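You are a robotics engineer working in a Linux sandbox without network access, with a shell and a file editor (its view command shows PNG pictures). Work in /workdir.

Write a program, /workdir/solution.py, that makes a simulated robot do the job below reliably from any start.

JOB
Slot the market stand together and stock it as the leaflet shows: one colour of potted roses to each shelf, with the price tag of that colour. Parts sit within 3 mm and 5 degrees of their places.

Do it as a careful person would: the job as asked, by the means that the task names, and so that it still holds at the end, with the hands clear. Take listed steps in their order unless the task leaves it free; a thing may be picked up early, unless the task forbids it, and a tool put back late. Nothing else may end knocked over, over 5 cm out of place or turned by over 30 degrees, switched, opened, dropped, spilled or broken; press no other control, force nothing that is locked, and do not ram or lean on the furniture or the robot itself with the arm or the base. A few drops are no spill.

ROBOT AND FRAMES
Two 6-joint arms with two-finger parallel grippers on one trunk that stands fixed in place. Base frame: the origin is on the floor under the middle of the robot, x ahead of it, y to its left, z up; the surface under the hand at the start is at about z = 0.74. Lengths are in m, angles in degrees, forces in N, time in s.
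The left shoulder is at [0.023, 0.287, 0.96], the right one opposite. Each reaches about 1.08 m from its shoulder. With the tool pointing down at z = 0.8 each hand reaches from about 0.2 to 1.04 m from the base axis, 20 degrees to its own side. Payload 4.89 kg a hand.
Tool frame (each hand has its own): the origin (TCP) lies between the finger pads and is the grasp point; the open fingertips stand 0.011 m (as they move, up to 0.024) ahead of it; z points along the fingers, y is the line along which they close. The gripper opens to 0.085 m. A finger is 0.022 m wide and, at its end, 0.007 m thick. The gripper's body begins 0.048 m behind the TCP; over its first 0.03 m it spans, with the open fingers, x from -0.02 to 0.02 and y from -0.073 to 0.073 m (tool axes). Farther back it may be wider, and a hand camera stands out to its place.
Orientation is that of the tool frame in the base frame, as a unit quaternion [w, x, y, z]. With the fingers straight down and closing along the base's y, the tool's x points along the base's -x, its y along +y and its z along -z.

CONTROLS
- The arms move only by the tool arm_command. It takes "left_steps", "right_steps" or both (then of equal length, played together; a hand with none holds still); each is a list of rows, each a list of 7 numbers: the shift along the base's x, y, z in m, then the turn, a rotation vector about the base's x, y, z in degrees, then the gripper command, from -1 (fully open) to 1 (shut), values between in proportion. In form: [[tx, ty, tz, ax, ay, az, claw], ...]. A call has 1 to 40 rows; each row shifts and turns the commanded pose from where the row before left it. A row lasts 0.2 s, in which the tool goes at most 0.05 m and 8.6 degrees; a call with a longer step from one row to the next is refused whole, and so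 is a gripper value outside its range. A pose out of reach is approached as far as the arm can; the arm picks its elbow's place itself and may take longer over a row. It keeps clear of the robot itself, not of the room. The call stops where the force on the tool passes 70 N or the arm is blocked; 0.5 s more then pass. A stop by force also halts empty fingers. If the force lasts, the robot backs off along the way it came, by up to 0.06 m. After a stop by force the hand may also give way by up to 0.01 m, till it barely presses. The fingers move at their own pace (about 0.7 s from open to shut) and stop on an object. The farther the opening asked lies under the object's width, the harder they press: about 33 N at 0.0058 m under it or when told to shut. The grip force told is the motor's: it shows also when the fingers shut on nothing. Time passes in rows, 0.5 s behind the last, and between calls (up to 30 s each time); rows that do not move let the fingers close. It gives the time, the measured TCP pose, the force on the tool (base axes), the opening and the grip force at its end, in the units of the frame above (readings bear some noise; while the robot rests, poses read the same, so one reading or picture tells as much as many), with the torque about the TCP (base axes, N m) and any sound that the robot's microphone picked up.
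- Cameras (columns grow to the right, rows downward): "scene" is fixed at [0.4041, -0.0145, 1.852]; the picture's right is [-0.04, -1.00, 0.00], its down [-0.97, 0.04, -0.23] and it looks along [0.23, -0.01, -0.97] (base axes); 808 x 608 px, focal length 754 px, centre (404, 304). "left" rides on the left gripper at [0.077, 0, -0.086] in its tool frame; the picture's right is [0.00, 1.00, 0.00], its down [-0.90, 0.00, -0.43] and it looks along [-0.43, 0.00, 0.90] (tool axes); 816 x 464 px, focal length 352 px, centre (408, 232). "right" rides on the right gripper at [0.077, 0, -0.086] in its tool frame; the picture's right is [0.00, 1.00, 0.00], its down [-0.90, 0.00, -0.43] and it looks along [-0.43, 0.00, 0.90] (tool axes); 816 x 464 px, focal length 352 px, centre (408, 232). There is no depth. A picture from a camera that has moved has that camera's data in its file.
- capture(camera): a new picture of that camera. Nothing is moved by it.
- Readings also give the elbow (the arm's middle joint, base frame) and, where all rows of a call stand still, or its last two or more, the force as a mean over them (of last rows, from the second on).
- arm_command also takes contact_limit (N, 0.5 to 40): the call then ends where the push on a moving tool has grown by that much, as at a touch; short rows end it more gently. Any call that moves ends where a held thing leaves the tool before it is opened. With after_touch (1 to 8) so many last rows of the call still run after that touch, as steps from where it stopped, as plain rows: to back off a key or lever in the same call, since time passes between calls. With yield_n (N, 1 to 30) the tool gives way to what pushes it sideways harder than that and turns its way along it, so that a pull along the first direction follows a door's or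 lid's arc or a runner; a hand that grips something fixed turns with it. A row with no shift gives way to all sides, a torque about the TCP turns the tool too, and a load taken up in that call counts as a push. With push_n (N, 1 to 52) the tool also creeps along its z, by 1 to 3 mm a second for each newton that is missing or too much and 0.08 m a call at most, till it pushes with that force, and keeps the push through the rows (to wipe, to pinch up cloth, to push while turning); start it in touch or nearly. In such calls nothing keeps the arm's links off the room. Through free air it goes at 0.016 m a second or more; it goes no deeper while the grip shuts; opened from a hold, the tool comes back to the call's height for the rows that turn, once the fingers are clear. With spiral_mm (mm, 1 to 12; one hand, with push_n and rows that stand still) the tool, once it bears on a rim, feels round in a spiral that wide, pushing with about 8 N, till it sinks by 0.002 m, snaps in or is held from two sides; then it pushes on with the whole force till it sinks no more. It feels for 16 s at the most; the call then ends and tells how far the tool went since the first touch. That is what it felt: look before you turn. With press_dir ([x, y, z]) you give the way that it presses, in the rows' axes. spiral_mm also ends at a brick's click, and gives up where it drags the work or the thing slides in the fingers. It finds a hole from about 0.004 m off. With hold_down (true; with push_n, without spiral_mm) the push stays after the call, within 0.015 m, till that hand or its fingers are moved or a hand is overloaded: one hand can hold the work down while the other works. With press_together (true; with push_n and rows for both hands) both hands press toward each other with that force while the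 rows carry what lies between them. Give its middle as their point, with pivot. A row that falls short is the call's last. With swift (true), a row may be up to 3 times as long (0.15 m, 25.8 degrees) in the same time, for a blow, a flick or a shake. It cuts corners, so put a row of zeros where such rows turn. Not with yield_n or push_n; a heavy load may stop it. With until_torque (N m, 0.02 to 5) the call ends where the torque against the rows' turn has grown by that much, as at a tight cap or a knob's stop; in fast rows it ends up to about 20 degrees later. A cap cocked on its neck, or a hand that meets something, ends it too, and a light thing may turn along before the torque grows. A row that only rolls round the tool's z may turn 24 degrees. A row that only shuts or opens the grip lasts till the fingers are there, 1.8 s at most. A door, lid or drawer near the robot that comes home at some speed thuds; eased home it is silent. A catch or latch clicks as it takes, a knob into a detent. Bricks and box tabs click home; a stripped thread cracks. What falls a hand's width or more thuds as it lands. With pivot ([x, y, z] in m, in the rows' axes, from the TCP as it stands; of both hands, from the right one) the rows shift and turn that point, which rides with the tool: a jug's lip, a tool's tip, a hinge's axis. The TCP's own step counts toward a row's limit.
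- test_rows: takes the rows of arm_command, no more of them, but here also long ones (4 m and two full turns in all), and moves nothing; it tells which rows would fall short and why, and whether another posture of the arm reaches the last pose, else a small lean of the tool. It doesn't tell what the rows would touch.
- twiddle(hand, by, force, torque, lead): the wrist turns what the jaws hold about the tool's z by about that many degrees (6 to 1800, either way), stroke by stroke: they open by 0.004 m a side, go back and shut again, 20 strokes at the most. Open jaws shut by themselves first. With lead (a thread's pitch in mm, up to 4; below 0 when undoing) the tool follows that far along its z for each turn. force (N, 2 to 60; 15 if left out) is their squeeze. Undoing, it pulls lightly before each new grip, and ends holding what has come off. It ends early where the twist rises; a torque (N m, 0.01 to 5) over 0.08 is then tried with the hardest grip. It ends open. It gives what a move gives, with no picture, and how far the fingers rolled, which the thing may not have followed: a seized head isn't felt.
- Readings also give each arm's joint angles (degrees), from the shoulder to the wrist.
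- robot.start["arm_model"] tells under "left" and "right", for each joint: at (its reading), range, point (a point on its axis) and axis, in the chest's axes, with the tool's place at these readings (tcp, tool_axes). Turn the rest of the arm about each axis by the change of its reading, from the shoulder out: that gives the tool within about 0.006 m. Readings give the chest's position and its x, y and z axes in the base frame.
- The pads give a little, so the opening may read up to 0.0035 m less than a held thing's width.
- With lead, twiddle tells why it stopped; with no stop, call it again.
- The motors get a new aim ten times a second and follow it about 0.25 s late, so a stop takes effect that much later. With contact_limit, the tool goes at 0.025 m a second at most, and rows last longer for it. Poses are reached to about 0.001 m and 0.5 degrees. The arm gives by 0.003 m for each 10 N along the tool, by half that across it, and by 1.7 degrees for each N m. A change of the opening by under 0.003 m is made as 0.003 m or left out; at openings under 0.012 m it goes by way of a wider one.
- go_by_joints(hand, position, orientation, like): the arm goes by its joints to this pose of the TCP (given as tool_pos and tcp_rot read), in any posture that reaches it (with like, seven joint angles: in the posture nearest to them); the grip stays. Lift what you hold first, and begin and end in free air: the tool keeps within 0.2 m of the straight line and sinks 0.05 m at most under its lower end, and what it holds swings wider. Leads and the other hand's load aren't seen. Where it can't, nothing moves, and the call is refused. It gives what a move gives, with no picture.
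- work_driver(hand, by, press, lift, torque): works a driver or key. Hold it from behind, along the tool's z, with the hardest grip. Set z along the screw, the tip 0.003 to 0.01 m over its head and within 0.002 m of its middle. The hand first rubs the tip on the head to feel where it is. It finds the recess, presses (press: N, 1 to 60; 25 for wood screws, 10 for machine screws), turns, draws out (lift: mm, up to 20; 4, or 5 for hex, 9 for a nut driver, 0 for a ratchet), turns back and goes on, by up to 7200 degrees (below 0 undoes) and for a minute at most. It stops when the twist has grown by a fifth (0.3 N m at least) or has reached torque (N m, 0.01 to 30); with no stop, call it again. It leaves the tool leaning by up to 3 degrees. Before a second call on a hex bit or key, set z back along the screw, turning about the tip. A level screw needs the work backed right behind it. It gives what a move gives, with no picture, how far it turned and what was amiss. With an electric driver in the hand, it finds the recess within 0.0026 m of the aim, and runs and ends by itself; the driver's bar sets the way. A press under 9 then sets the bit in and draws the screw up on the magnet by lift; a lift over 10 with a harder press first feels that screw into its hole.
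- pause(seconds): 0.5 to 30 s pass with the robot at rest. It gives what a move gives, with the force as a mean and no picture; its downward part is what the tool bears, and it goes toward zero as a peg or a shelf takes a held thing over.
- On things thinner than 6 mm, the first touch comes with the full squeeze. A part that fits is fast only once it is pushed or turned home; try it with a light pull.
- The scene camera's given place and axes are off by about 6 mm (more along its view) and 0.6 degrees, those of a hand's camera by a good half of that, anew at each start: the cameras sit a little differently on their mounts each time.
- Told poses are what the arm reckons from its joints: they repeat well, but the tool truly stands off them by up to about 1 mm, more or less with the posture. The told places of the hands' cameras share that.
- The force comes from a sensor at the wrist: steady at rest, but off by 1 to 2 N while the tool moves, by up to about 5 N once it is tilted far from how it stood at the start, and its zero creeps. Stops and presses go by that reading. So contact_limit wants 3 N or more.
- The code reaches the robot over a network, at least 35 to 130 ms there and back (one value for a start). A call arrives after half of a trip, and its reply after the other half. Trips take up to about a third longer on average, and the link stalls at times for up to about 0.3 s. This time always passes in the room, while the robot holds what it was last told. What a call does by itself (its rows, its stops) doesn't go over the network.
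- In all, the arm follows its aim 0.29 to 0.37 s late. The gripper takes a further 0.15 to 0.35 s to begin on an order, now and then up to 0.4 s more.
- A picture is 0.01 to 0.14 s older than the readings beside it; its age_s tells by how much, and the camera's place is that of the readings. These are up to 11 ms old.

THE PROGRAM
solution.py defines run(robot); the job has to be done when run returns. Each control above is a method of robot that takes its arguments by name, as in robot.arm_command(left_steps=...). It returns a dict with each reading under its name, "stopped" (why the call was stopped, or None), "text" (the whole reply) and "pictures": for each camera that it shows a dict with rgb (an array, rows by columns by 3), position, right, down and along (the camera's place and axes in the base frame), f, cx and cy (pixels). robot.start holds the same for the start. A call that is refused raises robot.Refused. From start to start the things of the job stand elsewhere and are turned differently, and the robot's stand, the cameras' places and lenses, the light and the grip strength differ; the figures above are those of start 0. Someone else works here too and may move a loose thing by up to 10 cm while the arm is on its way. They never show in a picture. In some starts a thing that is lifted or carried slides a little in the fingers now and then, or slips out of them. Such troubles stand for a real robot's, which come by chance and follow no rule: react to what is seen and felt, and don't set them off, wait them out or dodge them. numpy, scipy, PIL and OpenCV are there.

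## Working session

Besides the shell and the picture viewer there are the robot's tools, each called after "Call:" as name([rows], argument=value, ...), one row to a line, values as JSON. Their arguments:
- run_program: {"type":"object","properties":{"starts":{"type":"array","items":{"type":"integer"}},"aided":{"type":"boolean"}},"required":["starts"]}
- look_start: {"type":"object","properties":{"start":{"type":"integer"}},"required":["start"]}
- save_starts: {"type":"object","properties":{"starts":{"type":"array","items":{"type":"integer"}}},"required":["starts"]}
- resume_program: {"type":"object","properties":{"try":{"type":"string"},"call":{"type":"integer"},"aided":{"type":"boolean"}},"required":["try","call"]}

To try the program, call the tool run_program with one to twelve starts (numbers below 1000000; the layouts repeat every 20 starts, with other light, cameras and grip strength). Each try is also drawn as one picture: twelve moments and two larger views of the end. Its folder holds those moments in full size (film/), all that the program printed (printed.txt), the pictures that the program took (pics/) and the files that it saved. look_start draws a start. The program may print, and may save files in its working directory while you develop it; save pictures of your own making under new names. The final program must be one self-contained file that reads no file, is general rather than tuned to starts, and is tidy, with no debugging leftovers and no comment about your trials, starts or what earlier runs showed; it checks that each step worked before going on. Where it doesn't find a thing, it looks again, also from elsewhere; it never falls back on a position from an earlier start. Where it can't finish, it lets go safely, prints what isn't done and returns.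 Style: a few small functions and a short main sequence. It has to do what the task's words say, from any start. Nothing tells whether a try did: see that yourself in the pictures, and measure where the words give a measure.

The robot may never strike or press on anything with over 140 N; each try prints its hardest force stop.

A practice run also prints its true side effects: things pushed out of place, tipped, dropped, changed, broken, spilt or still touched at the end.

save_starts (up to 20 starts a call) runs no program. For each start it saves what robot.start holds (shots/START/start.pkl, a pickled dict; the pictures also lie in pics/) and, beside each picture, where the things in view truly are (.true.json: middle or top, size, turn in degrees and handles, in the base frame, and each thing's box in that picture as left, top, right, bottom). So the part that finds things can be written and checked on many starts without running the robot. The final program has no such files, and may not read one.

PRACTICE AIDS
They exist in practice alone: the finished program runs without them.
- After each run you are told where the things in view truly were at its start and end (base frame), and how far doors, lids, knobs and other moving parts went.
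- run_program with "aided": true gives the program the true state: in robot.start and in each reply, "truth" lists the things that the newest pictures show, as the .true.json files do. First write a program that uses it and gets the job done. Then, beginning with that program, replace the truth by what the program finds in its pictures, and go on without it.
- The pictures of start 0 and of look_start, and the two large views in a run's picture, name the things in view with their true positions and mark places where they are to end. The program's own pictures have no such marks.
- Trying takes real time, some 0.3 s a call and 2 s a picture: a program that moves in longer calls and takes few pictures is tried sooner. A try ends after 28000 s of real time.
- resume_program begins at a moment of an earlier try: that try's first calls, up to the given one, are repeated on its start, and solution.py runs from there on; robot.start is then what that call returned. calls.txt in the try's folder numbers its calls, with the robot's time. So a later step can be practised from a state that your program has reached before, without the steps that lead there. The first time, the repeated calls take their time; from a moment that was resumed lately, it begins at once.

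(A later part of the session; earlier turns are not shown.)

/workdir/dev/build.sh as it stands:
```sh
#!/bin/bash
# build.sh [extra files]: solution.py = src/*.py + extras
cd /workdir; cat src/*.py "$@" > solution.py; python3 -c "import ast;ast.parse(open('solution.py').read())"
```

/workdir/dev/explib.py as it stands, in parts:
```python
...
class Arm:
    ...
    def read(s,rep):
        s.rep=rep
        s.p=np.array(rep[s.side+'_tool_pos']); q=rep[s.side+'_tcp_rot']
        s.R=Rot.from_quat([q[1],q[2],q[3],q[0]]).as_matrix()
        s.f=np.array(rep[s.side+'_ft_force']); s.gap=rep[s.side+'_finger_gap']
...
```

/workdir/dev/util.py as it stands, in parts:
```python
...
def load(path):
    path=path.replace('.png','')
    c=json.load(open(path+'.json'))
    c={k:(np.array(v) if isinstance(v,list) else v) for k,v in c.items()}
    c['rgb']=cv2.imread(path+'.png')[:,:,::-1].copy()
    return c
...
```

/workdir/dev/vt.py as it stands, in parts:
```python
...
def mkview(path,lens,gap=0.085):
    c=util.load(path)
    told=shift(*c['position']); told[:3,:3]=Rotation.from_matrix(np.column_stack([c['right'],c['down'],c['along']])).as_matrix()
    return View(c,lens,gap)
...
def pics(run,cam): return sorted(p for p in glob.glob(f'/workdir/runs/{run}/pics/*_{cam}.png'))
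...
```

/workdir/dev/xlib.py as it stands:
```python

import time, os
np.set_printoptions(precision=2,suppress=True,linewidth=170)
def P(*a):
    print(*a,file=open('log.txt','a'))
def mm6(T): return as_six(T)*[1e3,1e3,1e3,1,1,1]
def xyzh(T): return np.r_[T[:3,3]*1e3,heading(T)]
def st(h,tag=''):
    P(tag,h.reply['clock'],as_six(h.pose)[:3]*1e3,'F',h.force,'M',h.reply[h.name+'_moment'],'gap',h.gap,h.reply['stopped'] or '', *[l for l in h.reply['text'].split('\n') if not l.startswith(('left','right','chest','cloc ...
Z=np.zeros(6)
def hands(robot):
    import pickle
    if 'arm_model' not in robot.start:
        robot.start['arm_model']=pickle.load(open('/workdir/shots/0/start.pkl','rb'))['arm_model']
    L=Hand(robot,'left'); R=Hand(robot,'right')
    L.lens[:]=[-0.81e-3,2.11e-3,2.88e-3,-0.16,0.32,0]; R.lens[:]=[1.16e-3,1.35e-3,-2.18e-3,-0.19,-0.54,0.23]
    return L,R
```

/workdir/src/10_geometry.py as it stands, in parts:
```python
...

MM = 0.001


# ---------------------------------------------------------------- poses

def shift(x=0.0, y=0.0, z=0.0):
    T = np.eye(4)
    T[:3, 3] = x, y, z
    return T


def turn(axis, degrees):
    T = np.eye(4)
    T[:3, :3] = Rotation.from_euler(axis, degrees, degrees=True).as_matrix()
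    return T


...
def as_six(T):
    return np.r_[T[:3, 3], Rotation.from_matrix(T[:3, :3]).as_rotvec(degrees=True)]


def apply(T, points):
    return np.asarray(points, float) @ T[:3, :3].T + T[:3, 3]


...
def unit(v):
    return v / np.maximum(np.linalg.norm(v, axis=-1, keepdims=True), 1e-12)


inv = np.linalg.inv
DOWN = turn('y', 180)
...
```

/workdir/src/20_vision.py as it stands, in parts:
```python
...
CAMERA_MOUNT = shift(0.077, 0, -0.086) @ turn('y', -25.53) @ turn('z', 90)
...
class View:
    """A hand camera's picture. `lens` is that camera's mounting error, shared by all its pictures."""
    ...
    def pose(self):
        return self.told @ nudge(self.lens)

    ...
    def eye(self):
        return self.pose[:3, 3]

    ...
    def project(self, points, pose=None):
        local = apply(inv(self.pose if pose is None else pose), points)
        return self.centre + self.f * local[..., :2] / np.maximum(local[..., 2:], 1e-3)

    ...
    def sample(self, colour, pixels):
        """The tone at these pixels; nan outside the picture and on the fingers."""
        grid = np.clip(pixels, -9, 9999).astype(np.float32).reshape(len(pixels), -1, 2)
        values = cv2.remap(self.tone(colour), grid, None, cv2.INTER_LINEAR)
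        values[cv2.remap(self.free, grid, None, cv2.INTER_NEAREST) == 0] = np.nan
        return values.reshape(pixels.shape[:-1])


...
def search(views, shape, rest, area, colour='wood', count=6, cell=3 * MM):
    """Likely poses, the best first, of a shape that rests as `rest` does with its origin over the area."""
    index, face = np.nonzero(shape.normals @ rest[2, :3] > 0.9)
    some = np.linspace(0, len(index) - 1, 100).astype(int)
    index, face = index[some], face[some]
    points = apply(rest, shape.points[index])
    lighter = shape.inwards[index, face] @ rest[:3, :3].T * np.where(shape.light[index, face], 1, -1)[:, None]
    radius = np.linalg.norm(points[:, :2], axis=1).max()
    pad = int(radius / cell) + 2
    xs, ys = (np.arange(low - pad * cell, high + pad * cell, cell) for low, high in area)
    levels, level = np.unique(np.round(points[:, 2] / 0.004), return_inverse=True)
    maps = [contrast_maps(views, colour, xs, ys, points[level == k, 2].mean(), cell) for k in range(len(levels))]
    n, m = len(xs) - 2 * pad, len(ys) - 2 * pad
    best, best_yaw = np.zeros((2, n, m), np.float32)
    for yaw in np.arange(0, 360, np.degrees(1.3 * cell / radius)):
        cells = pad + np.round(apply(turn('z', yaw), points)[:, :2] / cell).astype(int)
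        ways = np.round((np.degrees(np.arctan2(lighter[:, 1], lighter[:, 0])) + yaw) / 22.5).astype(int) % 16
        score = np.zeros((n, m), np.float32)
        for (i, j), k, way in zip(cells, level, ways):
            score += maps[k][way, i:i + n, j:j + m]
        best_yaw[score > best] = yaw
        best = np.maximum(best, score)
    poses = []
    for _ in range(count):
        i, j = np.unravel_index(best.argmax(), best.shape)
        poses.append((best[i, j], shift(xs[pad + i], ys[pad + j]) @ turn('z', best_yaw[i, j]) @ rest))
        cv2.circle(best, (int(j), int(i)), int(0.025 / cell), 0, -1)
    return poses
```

View /workdir/dev/v.png

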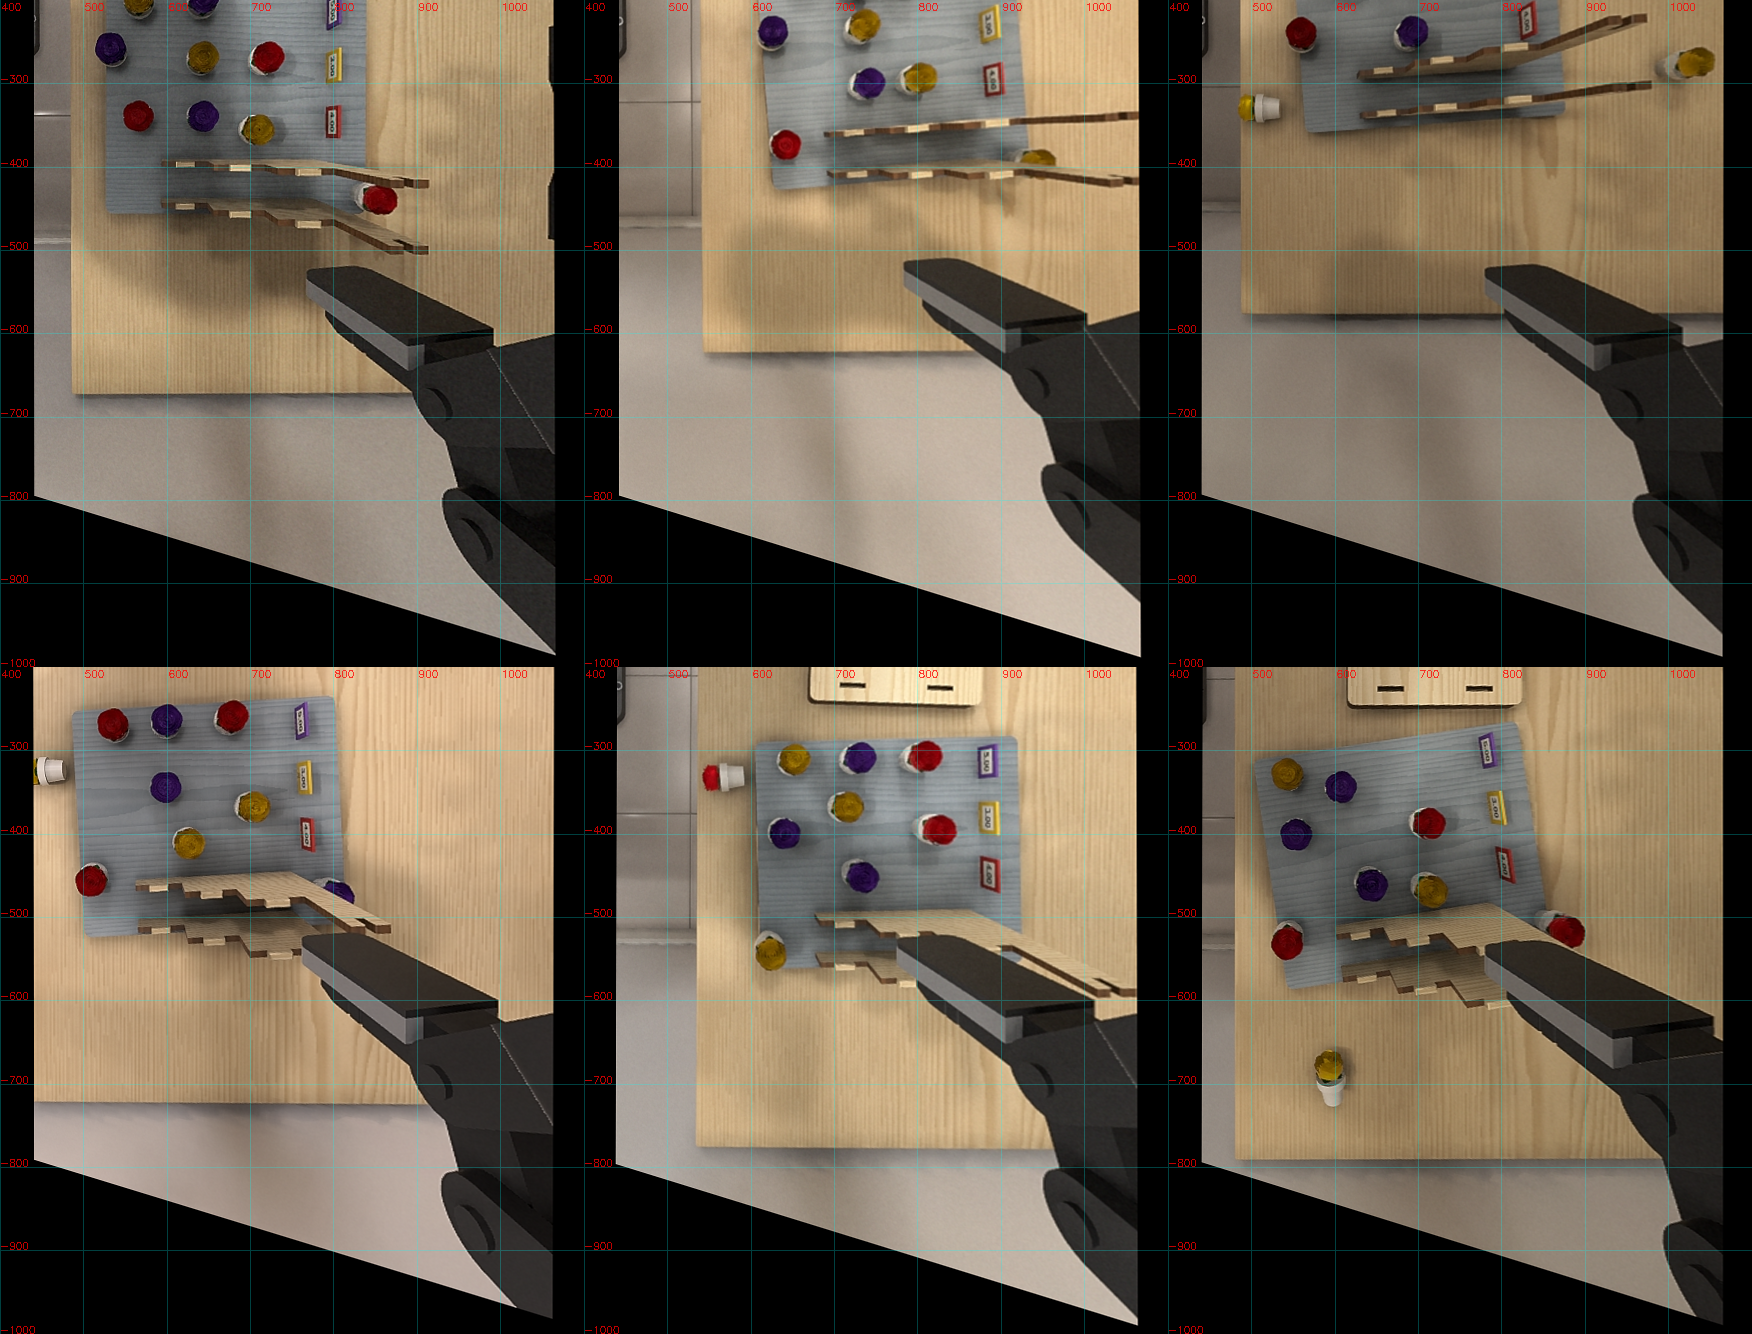

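```bash
cd /workdir
python3 - <<'E'
p='/workdir/src/20_vision.py'
s=open(p).read()
s=s.replace("poses.append((best[i, j], shift(xs[pad + i], ys[pad + j]) @ turn('z', best_yaw[i, j]) @ rest))","poses.append(shift(xs[pad + i], ys[pad + j]) @ turn('z', best_yaw[i, j]) @ rest)")
s+='''

def patches(view, colour):
    """The patches of this colour that are wholly in sight: the ray to each, and its two half axes in radians."""
    mask = cv2.morphologyEx(((view.tone(colour) > 0.48) * view.free).astype(np.uint8), cv2.MORPH_CLOSE, np.ones((3, 3)))
    count, labels = cv2.connectedComponents(mask)
    rim = cv2.erode(view.free, np.ones((3, 3))) == 0
    found = []
    for k in set(range(1, count)) - set(labels[rim]):
        rays = view.rays(np.argwhere(labels == k)[:, ::-1])
        if len(rays) > 40:
            weights = (rays @ view.pose[:3, 2]) ** 3
            variances = np.linalg.eigvalsh(np.cov(rays.T, aweights=weights))
            found.append((unit(weights @ rays), 2 * np.sqrt(variances[:0:-1])))
    return found


def meeting_point(eyes, rays):
    across = np.eye(3) - np.einsum('ni,nj->nij', rays, rays)
    return np.linalg.solve(across.sum(0), np.einsum('nij,nj->i', across, eyes))


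def spots(views, colour, least, most):
    """Points over the table where several views see a patch whose half axes lie between these sizes (mm)."""
    sights = [(view.eye, *patch) for view in views for patch in patches(view, colour)]
    if len(sights) < 2:
        return []
    eyes, rays, sizes = map(np.array, zip(*sights))

    def witnesses(point):
        size = sizes * np.linalg.norm(point - eyes, axis=1, keepdims=True) / MM
        miss = np.linalg.norm(np.cross(point - eyes, rays), axis=1)
        return set(np.flatnonzero((miss < 3.5 * MM) & (size > least).all(1) & (size < most).all(1)))

    pairs = [list(pair) for pair in itertools.combinations(range(len(rays)), 2)]
    points = [meeting_point(eyes[pair], rays[pair]) for pair in pairs if rays[pair[0]] @ rays[pair[1]] < 0.99]
    groups = [witnesses(point) for point in points if TABLE - 0.005 < point[2] < TABLE + 0.2]
    found = []
    while groups and len(best := max(groups, key=len)) > 1:
        found.append(meeting_point(eyes[list(best)], rays[list(best)]))
        groups = [group for group in groups if not group & best]
    return found


def table_end(view, side):
    """How far out to this side the view shows the table's wood."""
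    xs, ys = np.arange(0.56, 0.9, 0.02), np.arange(-0.2, 1.0, 0.005)
    grid = np.stack(np.broadcast_arrays(xs, side * ys[:, None], TABLE), -1)
    tone = view.sample('yellow', view.project(grid))
    seen = (~np.isnan(tone)).sum(1) > 2
    profile = np.nanmedian(tone[seen], axis=1)
    return ys[seen][profile > 0.7 * np.percentile(profile, 85)].max()
'''
open(p,'w').write(s)
p='/workdir/src/10_geometry.py'
s=open(p).read()
s=s.replace("MM = 0.001\n","MM = 0.001\nTABLE = 0.74\nTRAY = TABLE + 0.018\n")
open(p,'w').write(s)
E
cat > src/30_hand.py <<'E'


# ---------------------------------------------------------------- arms

LINK_RADIUS = 0.07
STILL = np.zeros(6)


class Trouble(Exception):
    """A step that did not work."""


class Chain:
    """An arm's kinematics, for telling beforehand whether it reaches a pose and where its joints then are."""

    def __init__(self, model, start):
        chest = shift(*start['chest position'])
        chest[:3, :3] = np.transpose(start['chest axes'])
        used = [k for k, axis in enumerate(model['axis']) if any(axis)]
        self.home, self.limits = np.array(model['at'])[used], np.array(model['range'])[used]
        self.points = apply(chest, model['point'])[used]
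        self.axes = unit(np.array(model['axis'])[used] @ chest[:3, :3].T)
        self.tool = shift(*model['tcp'])
        self.tool[:3, :3] = Rotation.from_matrix(np.transpose(model['tool_axes'])).as_matrix()
        self.tool = chest @ self.tool

    def forward(self, angles):
        """The tool's pose at these joint angles, and the joints' places and axes."""
        T, points, axes = np.eye(4), [], []
        turns = Rotation.from_rotvec(self.axes * (angles - self.home)[:, None], degrees=True).as_matrix()
        for point, axis, R in zip(self.points, self.axes, turns):
            points.append(apply(T, point))
            axes.append(T[:3, :3] @ axis)
            joint = shift(*(point - R @ point))
            joint[:3, :3] = R
            T = T @ joint
        return T @ self.tool, np.array(points), np.array(axes)

    def solve(self, target):
        """Joint angles for a pose, in the arm's present posture; None if it is out of reach."""
        angles = self.home.copy()
        for _ in range(30):
            T, points, axes = self.forward(angles)
            error = np.r_[target[:3, 3] - T[:3, 3], Rotation.from_matrix(target[:3, :3] @ T[:3, :3].T).as_rotvec()]
            if np.abs(error).max() < 2e-4:
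                angles[-1] = (angles[-1] + 180) % 360 - 180
                return angles
            J = np.hstack([np.cross(axes, T[:3, 3] - points), axes]).T
            step = np.degrees(J.T @ np.linalg.solve(J @ J.T + 1e-4 * np.eye(6), error))
            angles += step * min(1, 30 / max(np.abs(step[:-1]).max(), 1))
        return None


class Hand:
    """One arm with its gripper and camera."""

    def __init__(self, robot, name):
        self.robot, self.name, self.side = robot, name, 1 if name == 'left' else -1
        self.chain = Chain(robot.start['arm_model'][name], robot.start)
        self.lens, self.claw = np.zeros(6), -1.0
        self._read(robot.start)
        self.bound = (self.side * self.wrist(self.pose)[:, 1]).max() + LINK_RADIUS

    def _read(self, reply):
        w, x, y, z = reply[self.name + '_tcp_rot']
        self.pose = shift(*reply[self.name + '_tool_pos'])
        self.pose[:3, :3] = Rotation.from_quat([x, y, z, w]).as_matrix()
        self.force = np.array(reply[self.name + '_ft_force'])
        self.gap = reply[self.name + '_finger_gap']
        self.reply = reply

    def wrist(self, target):
        """The places of the wrist's three joints with the tool at this pose."""
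        return self.chain.forward(self.chain.solve(target))[1][3:]

    def ease(self, *targets):
        """The least room, in degrees, that the joints have left at these poses.

        It is negative where a pose is out of reach or takes the arm past the table's end, where a wall may stand.
        """
        room = 90.0
        for target in targets:
            angles = self.chain.solve(target)
            if angles is None or (self.side * self.chain.forward(angles)[1][:, 1]).max() + LINK_RADIUS > self.bound:
                return -1.0
            limits = self.chain.limits
            room = min(room, angles[4] - 15, 165 - angles[4], *(angles - limits[:, 0]), *(limits[:, 1] - angles))
        return room

    def send(self, steps, **options):
        """Play rows of shifts and turns with the present grip. Returns why the call was stopped, if it was."""
        for k in range(0, len(steps), 40):
            rows = [[*map(float, step), self.claw] for step in steps[k:k + 40]]
            self._read(self.robot.arm_command(**{self.name + '_steps': rows}, **options))
            if self.reply['stopped']:
                break
        return self.reply['stopped']

    def _legs(self, a, b):
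        """The way from pose a to pose b, split where the wrist has to go the long way round."""
        if np.linalg.norm(as_six(inv(a) @ b)[3:]) > 60:
            ends = [self.chain.solve(a), self.chain.solve(b)]
            if ends[0] is not None and ends[1] is not None:
                middle = self.chain.forward(np.mean(ends, 0))[0]
                middle[:3, 3] = (a[:3, 3] + b[:3, 3]) / 2
                return [(a, middle), (middle, b)]
        return [(a, b)]

    def go(self, *targets, pace=0.045, rest=0, **options):
        """Move in straight lines through the poses, `pace` metres a row at most, and stand for `rest` rows."""
        steps = []
        for start, target in zip((self.pose,) + targets, targets):
            for a, b in self._legs(start, target):
                leg = np.r_[b[:3, 3] - a[:3, 3], as_six(b @ inv(a))[3:]]
                count = int(np.ceil(max(np.linalg.norm(leg[:3]) / pace, np.linalg.norm(leg[3:]) / 8.4, 1e-6)))
                steps += [leg / count] * count
        return self.send(steps + [STILL] * rest, **options)

    def grip(self, gap):
        self.claw = float(np.clip(1 - 2 * gap / 0.085, -1, 1))
        self.send([STILL])

    def look(self):
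        return View(self.robot.capture(camera=self.name)['pictures'][self.name], self.lens, self.gap)


def aim(point, distance, yaw=0.0, lean=0.0):
    """The tool pose whose camera looks at a point from this distance; `lean` tips the view toward the horizon."""
    tool = turn('z', yaw) @ turn('y', -lean) @ DOWN
    camera = tool @ CAMERA_MOUNT
    return shift(*(np.asarray(point) - distance * camera[:3, 2] - camera[:3, 3])) @ tool
E
cat > dev/t8.py <<'E'
from vt import *
class Rb: pass
for s in (0,1,2,4,11,13):
    print(s,[round(table_end(mkview(pics(f'004_start{s}',c)[1],np.zeros(6)),sg),3) for c,sg in (('left',1),('right',-1))])
r=Rb(); r.start=pickle.load(open('/workdir/shots/2/start.pkl','rb'))
R=Hand(r,'right'); print(R.bound, R.wrist(shift(0.5,-0.5,1.08)@DOWN))
R.bound=1
for x,y in ((0.58,0.25),(0.72,0.38),(0.54,0.42),(0.78,0.2),(0.62,0.55),(0.76,0.52),(0.85,0.35),(0.45,0.3)):
  for lean in (-10,0):
    T=shift(x,-y,1.08)@turn('y',-lean)@DOWN
    print(x,y,lean,round(R.ease(T)), R.wrist(T)[:,1].min().round(3) if R.ease(T)>0 else None)
E
cd dev; python3 t8.py
```

```text
0 [np.float64(0.625), np.float64(0.67)]
1 [np.float64(0.675), np.float64(0.62)]
2 [np.float64(0.73), np.float64(0.575)]
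4 [np.float64(0.57), np.float64(0.72)]
11 [np.float64(0.53), np.float64(0.775)]
13 [np.float64(0.52), np.float64(0.79)]
0.45267975113582876 [[ 0.35 -0.57  1.32]
 [ 0.41 -0.45  1.32]
 [ 0.5  -0.5   1.22]]
0.58 0.25 -10 74 -0.383
0.58 0.25 0 71 -0.384
0.72 0.38 -10 60 -0.493
0.72 0.38 0 71 -0.491
0.54 0.42 -10 69 -0.517
0.54 0.42 0 61 -0.514
0.78 0.2 -10 33 -0.337
0.78 0.2 0 49 -0.338
0.62 0.55 -10 71 -0.624
0.62 0.55 0 75 -0.619
0.76 0.52 -10 48 -0.61
0.76 0.52 0 61 -0.607
0.85 0.35 -10 0 -0.469
0.85 0.35 0 36 -0.468
0.45 0.3 -10 59 -0.424
0.45 0.3 0 53 -0.423
```

```bash
cd /workdir && python3 - <<'E'
p='src/30_hand.py'
s=open(p).read()
s=s.replace("self.bound = (self.side * self.wrist(self.pose)[:, 1]).max() + LINK_RADIUS","self.bound = (self.side * self.chain.points[:, 1]).max() + LINK_RADIUS")
s=s.replace("(self.side * self.chain.forward(angles)[1][:, 1]).max()","(self.side * self.chain.forward(angles)[1][2:, 1]).max()")
open(p,'w').write(s)
E
cat > dev/x4.py <<'E'
def run(robot):
    L,R=hands(robot)
    L.go(shift(0.5,0.35,1.08)@DOWN)
    A=shift(0.68,-0.03,0.93)@turn('z',15)@DOWN
    def e(tag,B=A): P(tag,'%.1f'%R.reply['clock'],(R.pose[:3,3]-B[:3,3])*1e3,as_six(R.pose@inv(B))[3:],np.array(R.reply['right_joint angles'])[[0,1,3,4,5,6]])
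    R.go(shift(z=0.08)@A); e('high',shift(z=0.08)@A)
    for i in range(3): R.send([Z]); e('still',shift(z=0.08)@A)
    R.send([[0,0,-0.02,0,0,0]]*4); e('down')
    for i in range(4): R.send([Z]); e('still')
    R.send([Z]*10); e('still10')
    for ax in (0,1):
        for sg in (1,-1):
            for i in range(5):
                d=np.zeros(6); d[ax]=sg*0.0002; R.send([d,Z]); e('step %d %+d'%(ax,sg))
    for ax in (3,5):
        for sg in (1,-1):
            for i in range(4):
                d=np.zeros(6); d[ax]=sg*0.1; R.send([d,Z]); e('rot %d %+d'%(ax,sg))
    for k in range(2):
        R.send([[0,0,0.02,0,0,0]]*2+[Z]); e('up',shift(z=0.04)@A)
        R.send([[0,0,-0.01,0,0,0]]*4+[Z]); e('down')
    for i in range(5):
        d=np.r_[A[:3,3]-R.pose[:3,3],as_six(A@inv(R.pose))[3:]]
        R.send([d,Z,Z]); e('corr')
    for i in range(4):
        R.send([[0,0,-0.002,0,0,0]]*2,contact_limit=4); e('guard')
    R.send([Z,Z]); e('still')
E
dev/build.sh dev/xlib.py dev/x4.py
```

```text
(no output)
```

Call:
run_program(starts=[0], aided=true)

```text
start 0: the program ran to its end; ended at 71 s after 61 calls; force stops 0; side effects: none; picture: runs/009_start0/film.png
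truly, at the start (base frame, m): stand foot middle [0.692, -0.016, 0.749], turned -77.0 degrees; stepped side middle [0.682, -0.396, 0.837], turned -90.0 degrees; stepped side middle [0.681, -0.441, 0.837], turned -90.0 degrees; stand shelf middle [0.658, 0.406, 0.773], turned 5.0 degrees; potted rose middle [0.637, -0.282, 0.782], turned -90.0 degrees; potted rose middle [0.569, -0.22, 0.782], turned -90.0 degrees; potted rose middle [0.695, -0.359, 0.782], turned -25.0 degrees; price tag middle [0.786, -0.288, 0.767], turned -90.0 degrees; stand shelf middle [0.664, 0.334, 0.773], turned 5.0 degrees; potted rose middle [0.569, -0.344, 0.782], turned -90.0 degrees; potted rose middle [0.823, -0.432, 0.782], turned -74.0 degrees; potted rose middle [0.705, -0.283, 0.782], turned -90.0 degrees; price tag middle [0.786, -0.35, 0.767], turned -90.0 degrees; stand shelf middle [0.67, 0.261, 0.773], turned 5.0 degrees; potted rose middle [0.637, -0.22, 0.782], turned -90.0 degrees; potted rose middle [0.54, -0.273, 0.782], turned 35.0 degrees
truly, at the end (base frame, m): stand foot middle [0.692, -0.016, 0.749], turned -77.0 degrees; stepped side middle [0.682, -0.396, 0.837], turned -90.0 degrees; stepped side middle [0.681, -0.441, 0.837], turned -90.0 degrees; stand shelf middle [0.658, 0.406, 0.773], turned 5.0 degrees; potted rose middle [0.637, -0.282, 0.782], turned -90.0 degrees; potted rose middle [0.569, -0.22, 0.782], turned -90.0 degrees; price tag middle [0.786, -0.288, 0.767], turned -90.0 degrees; stand shelf middle [0.664, 0.334, 0.773], turned 5.0 degrees; potted rose middle [0.823, -0.432, 0.782], turned -74.0 degrees; potted rose middle [0.705, -0.283, 0.782], turned -90.0 degrees; price tag middle [0.786, -0.35, 0.767], turned -90.0 degrees; stand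 shelf middle [0.67, 0.261, 0.773], turned 5.0 degrees; potted rose middle [0.637, -0.22, 0.782], turned -90.0 degrees; potted rose middle [0.54, -0.273, 0.782], turned 35.0 degrees; price tag middle [0.786, -0.226, 0.767], turned -90.0 degrees; header sign middle [0.675, 0.193, 0.782], turned 5.0 degrees
```

```bash
cd /workdir && cat $(ls -d runs/*_start0 | tail -1)/log.txt
```

```text
high 4.3 [ 0.5 -0.1 -0.3] [-0.    0.    0.06] [21.6 33.3 66.  99.3 90.   6.5]
still 5.2 [ 0.5 -0.1 -0.5] [ 0.13 -0.1  -0.05] [21.6 33.3 66.1 99.4 89.9  6.6]
still 6.1 [ 0.5 -0.1 -0.4] [ 0.13 -0.1  -0.05] [21.6 33.3 66.1 99.4 89.9  6.6]
still 7.0 [ 0.5 -0.1 -0.5] [ 0.13 -0.1  -0.05] [21.6 33.3 66.1 99.4 89.9  6.6]
down 8.5 [0.  0.2 0.2] [ 0.11  0.01 -0.05] [ 21.6  36.1  73.4 109.6  89.9   6.6]
still 9.3 [0.1 0.1 0.5] [ 0.13 -0.1  -0.05] [ 21.6  36.1  73.4 109.6  89.9   6.6]
still 10.2 [0.1 0.1 0.5] [ 0.13 -0.1  -0.05] [ 21.6  36.1  73.4 109.6  89.9   6.6]
still 11.1 [0.1 0.1 0.5] [ 0.13 -0.1  -0.05] [ 21.6  36.1  73.4 109.6  89.9   6.6]
still 12.0 [0.1 0.1 0.5] [ 0.13 -0.1  -0.05] [ 21.6  36.1  73.4 109.6  89.9   6.6]
still10 14.7 [0.1 0.1 0.5] [ 0.13 -0.1  -0.05] [ 21.6  36.1  73.4 109.6  89.9   6.6]
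step 0 +1 15.7 [0.1 0.1 0.5] [ 0.13 -0.1  -0.05] [ 21.6  36.1  73.4 109.6  89.9   6.6]
step 0 +1 16.8 [0.1 0.1 0.5] [ 0.13 -0.1  -0.05] [ 21.6  36.1  73.4 109.6  89.9   6.6]
step 0 +1 17.9 [1.4 0.  0.4] [ 0.13 -0.1  -0.05] [ 21.6  36.2  73.2 109.5  89.9   6.5]
step 0 +1 19.0 [1.4 0.  0.4] [ 0.13 -0.1  -0.05] [ 21.6  36.2  73.2 109.5  89.9   6.5]
step 0 +1 20.1 [1.4 0.  0.4] [ 0.13 -0.1  -0.05] [ 21.6  36.2  73.2 109.5  89.9   6.5]
step 0 -1 21.1 [1.4 0.  0.4] [ 0.13 -0.1  -0.05] [ 21.6  36.2  73.2 109.5  89.9   6.5]
step 0 -1 22.2 [1.4 0.  0.4] [ 0.13 -0.1  -0.05] [ 21.6  36.2  73.2 109.5  89.9   6.5]
step 0 -1 23.3 [1.4 0.  0.4] [ 0.13 -0.1  -0.05] [ 21.6  36.2  73.2 109.5  89.9   6.5]
step 0 -1 24.4 [ 0.2 -0.1  0.2] [ 0.13 -0.1  -0.05] [ 21.6  36.1  73.4 109.6  89.9   6.6]
step 0 -1 25.4 [ 0.3 -0.1  0.1] [ 0.13 -0.1  -0.05] [ 21.6  36.1  73.4 109.6  89.9   6.6]
step 1 +1 26.5 [ 0.3 -0.1  0.1] [ 0.13 -0.1  -0.05] [ 21.6  36.1  73.4 109.6  89.9   6.6]
step 1 +1 27.6 [ 0.3 -0.1  0.1] [ 0.13 -0.1  -0.05] [ 21.6  36.1  73.4 109.6  89.9   6.6]
step 1 +1 28.7 [ 0.3 -0.1  0.1] [ 0.13 -0.1  -0.05] [ 21.6  36.1  73.4 109.6  89.9   6.6]
step 1 +1 29.8 [ 0.3 -0.1  0.1] [ 0.13 -0.1  -0.05] [ 21.6  36.1  73.4 109.6  89.9   6.6]
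step 1 +1 30.8 [0.3 1.  0.3] [ 0.13 -0.1  -0.05] [ 21.7  36.2  73.3 109.6  89.9   6.6]
step 1 -1 31.9 [0.3 1.  0.3] [ 0.13 -0.1  -0.05] [ 21.7  36.2  73.3 109.6  89.9   6.6]
step 1 -1 33.0 [0.3 0.2 0.2] [ 0.13 -0.1  -0.05] [ 21.6  36.1  73.4 109.6  89.9   6.6]
step 1 -1 34.1 [0.3 0.2 0.1] [ 0.13 -0.1  -0.05] [ 21.6  36.1  73.4 109.6  89.9   6.6]
step 1 -1 35.1 [0.3 0.2 0.1] [ 0.13 -0.1  -0.05] [ 21.6  36.1  73.4 109.6  89.9   6.6]
step 1 -1 36.2 [0.3 0.2 0.1] [ 0.13 -0.1  -0.05] [ 21.6  36.1  73.4 109.6  89.9   6.6]
rot 3 +1 37.3 [0.3 0.2 0.1] [ 0.13 -0.1  -0.05] [ 21.6  36.1  73.4 109.6  89.9   6.6]
rot 3 +1 38.4 [0.3 0.2 0.1] [ 0.13 -0.1  -0.05] [ 21.6  36.1  73.4 109.6  89.9   6.6]
rot 3 +1 39.5 [0.3 0.2 0.1] [ 0.13 -0.1  -0.05] [ 21.6  36.1  73.4 109.6  89.9   6.6]
rot 3 +1 40.5 [0.3 0.1 0.1] [ 0.58 -0.04  0.06] [ 21.5  36.   73.7 110.   89.5   6.4]
rot 3 -1 41.6 [0.3 0.1 0.1] [ 0.58 -0.04  0.06] [ 21.5  36.   73.7 110.   89.5   6.4]
rot 3 -1 42.7 [0.2 0.2 0.1] [ 0.13 -0.1   0.06] [ 21.6  36.1  73.4 109.6  90.    6.6]
rot 3 -1 43.8 [0.3 0.3 0.1] [ 0.13 -0.1   0.06] [ 21.6  36.1  73.4 109.6  89.9   6.6]
rot 3 -1 44.9 [0.3 0.2 0.1] [ 0.13 -0.1  -0.05] [ 21.6  36.1  73.4 109.6  89.9   6.6]
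rot 5 +1 46.0 [0.3 0.2 0.1] [ 0.13 -0.1   0.06] [ 21.6  36.1  73.4 109.6  89.9   6.6]
rot 5 +1 47.0 [0.3 0.2 0.1] [ 0.13 -0.1  -0.05] [ 21.6  36.1  73.4 109.6  89.9   6.6]
rot 5 +1 48.1 [0.3 0.2 0.1] [ 0.13 -0.1  -0.05] [ 21.6  36.1  73.4 109.6  89.9   6.6]
rot 5 +1 49.2 [ 0.1 -0.5  0. ] [ 0.13 -0.1   0.51] [ 21.6  36.1  73.5 109.7  89.9   6. ]
rot 5 -1 50.3 [ 0.1 -0.4  0. ] [ 0.13 -0.1   0.51] [ 21.6  36.1  73.5 109.7  89.9   6. ]
rot 5 -1 51.4 [ 0.1 -0.4  0. ] [ 0.13 -0.1   0.06] [ 21.6  36.1  73.5 109.7  89.9   6.5]
rot 5 -1 52.4 [ 0.1 -0.4  0. ] [ 0.13 -0.1   0.06] [ 21.6  36.1  73.5 109.7  89.9   6.5]
rot 5 -1 53.5 [ 0.1 -0.4  0. ] [ 0.13 -0.1   0.06] [ 21.6  36.1  73.5 109.7  89.9   6.5]
up 54.8 [ 0.  -0.5 -0.4] [ 0.13 -0.1   0.06] [ 21.6  34.4  70.2 104.7  89.9   6.5]
down 56.5 [ 0.  -0.4  0.1] [ 0.13 -0.1   0.06] [ 21.6  36.1  73.5 109.7  89.9   6.5]
up 57.8 [ 0.2 -0.5  0.2] [ 0.13 -0.1   0.06] [ 21.6  34.4  70.1 104.6  89.9   6.5]
down 59.4 [ 0.2 -0.3  0. ] [ 0.13 -0.1   0.06] [ 21.6  36.1  73.5 109.6  89.9   6.5]
corr 60.7 [ 0.2 -0.3  0.2] [ 0.13 -0.1   0.06] [ 21.6  36.1  73.5 109.6  89.9   6.5]
corr 62.0 [ 0.2 -0.3  0.1] [ 0.13 -0.1   0.06] [ 21.6  36.1  73.5 109.6  89.9   6.5]
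corr 63.3 [-0.5  0.9 -0.4] [-0.42  0.52  0.06] [ 21.8  36.5  72.7 108.6  90.2   6.7]
corr 64.5 [ 0.5 -0.3 -0.5] [ 0.13 -0.1  -0.41] [ 21.6  36.1  73.5 109.7  89.9   7. ]
corr 65.8 [-0.4 -0.4  0.6] [ 0.13 -0.1   0.17] [ 21.6  36.   73.6 109.6  89.9   6.5]
guard 66.9 [-0.6 -0.4 -3.3] [ 0.13 -0.1   0.17] [ 21.6  36.2  73.9 110.1  89.9   6.5]
guard 68.0 [-0.6 -0.3 -6.9] [ 0.13 -0.1   0.17] [ 21.6  36.4  74.1 110.6  89.9   6.5]
guard 69.1 [ -0.6  -0.2 -11.6] [0.11 0.01 0.17] [ 21.6  36.6  74.5 111.1  89.9   6.5]
guard 70.2 [ -0.7  -0.3 -15.5] [ 0.13 -0.1   0.17] [ 21.6  36.8  74.8 111.6  89.9   6.6]
still 71.2 [ -0.7  -0.3 -15.4] [ 0.13 -0.1   0.17] [ 21.6  36.8  74.8 111.6  89.9   6.6]
```

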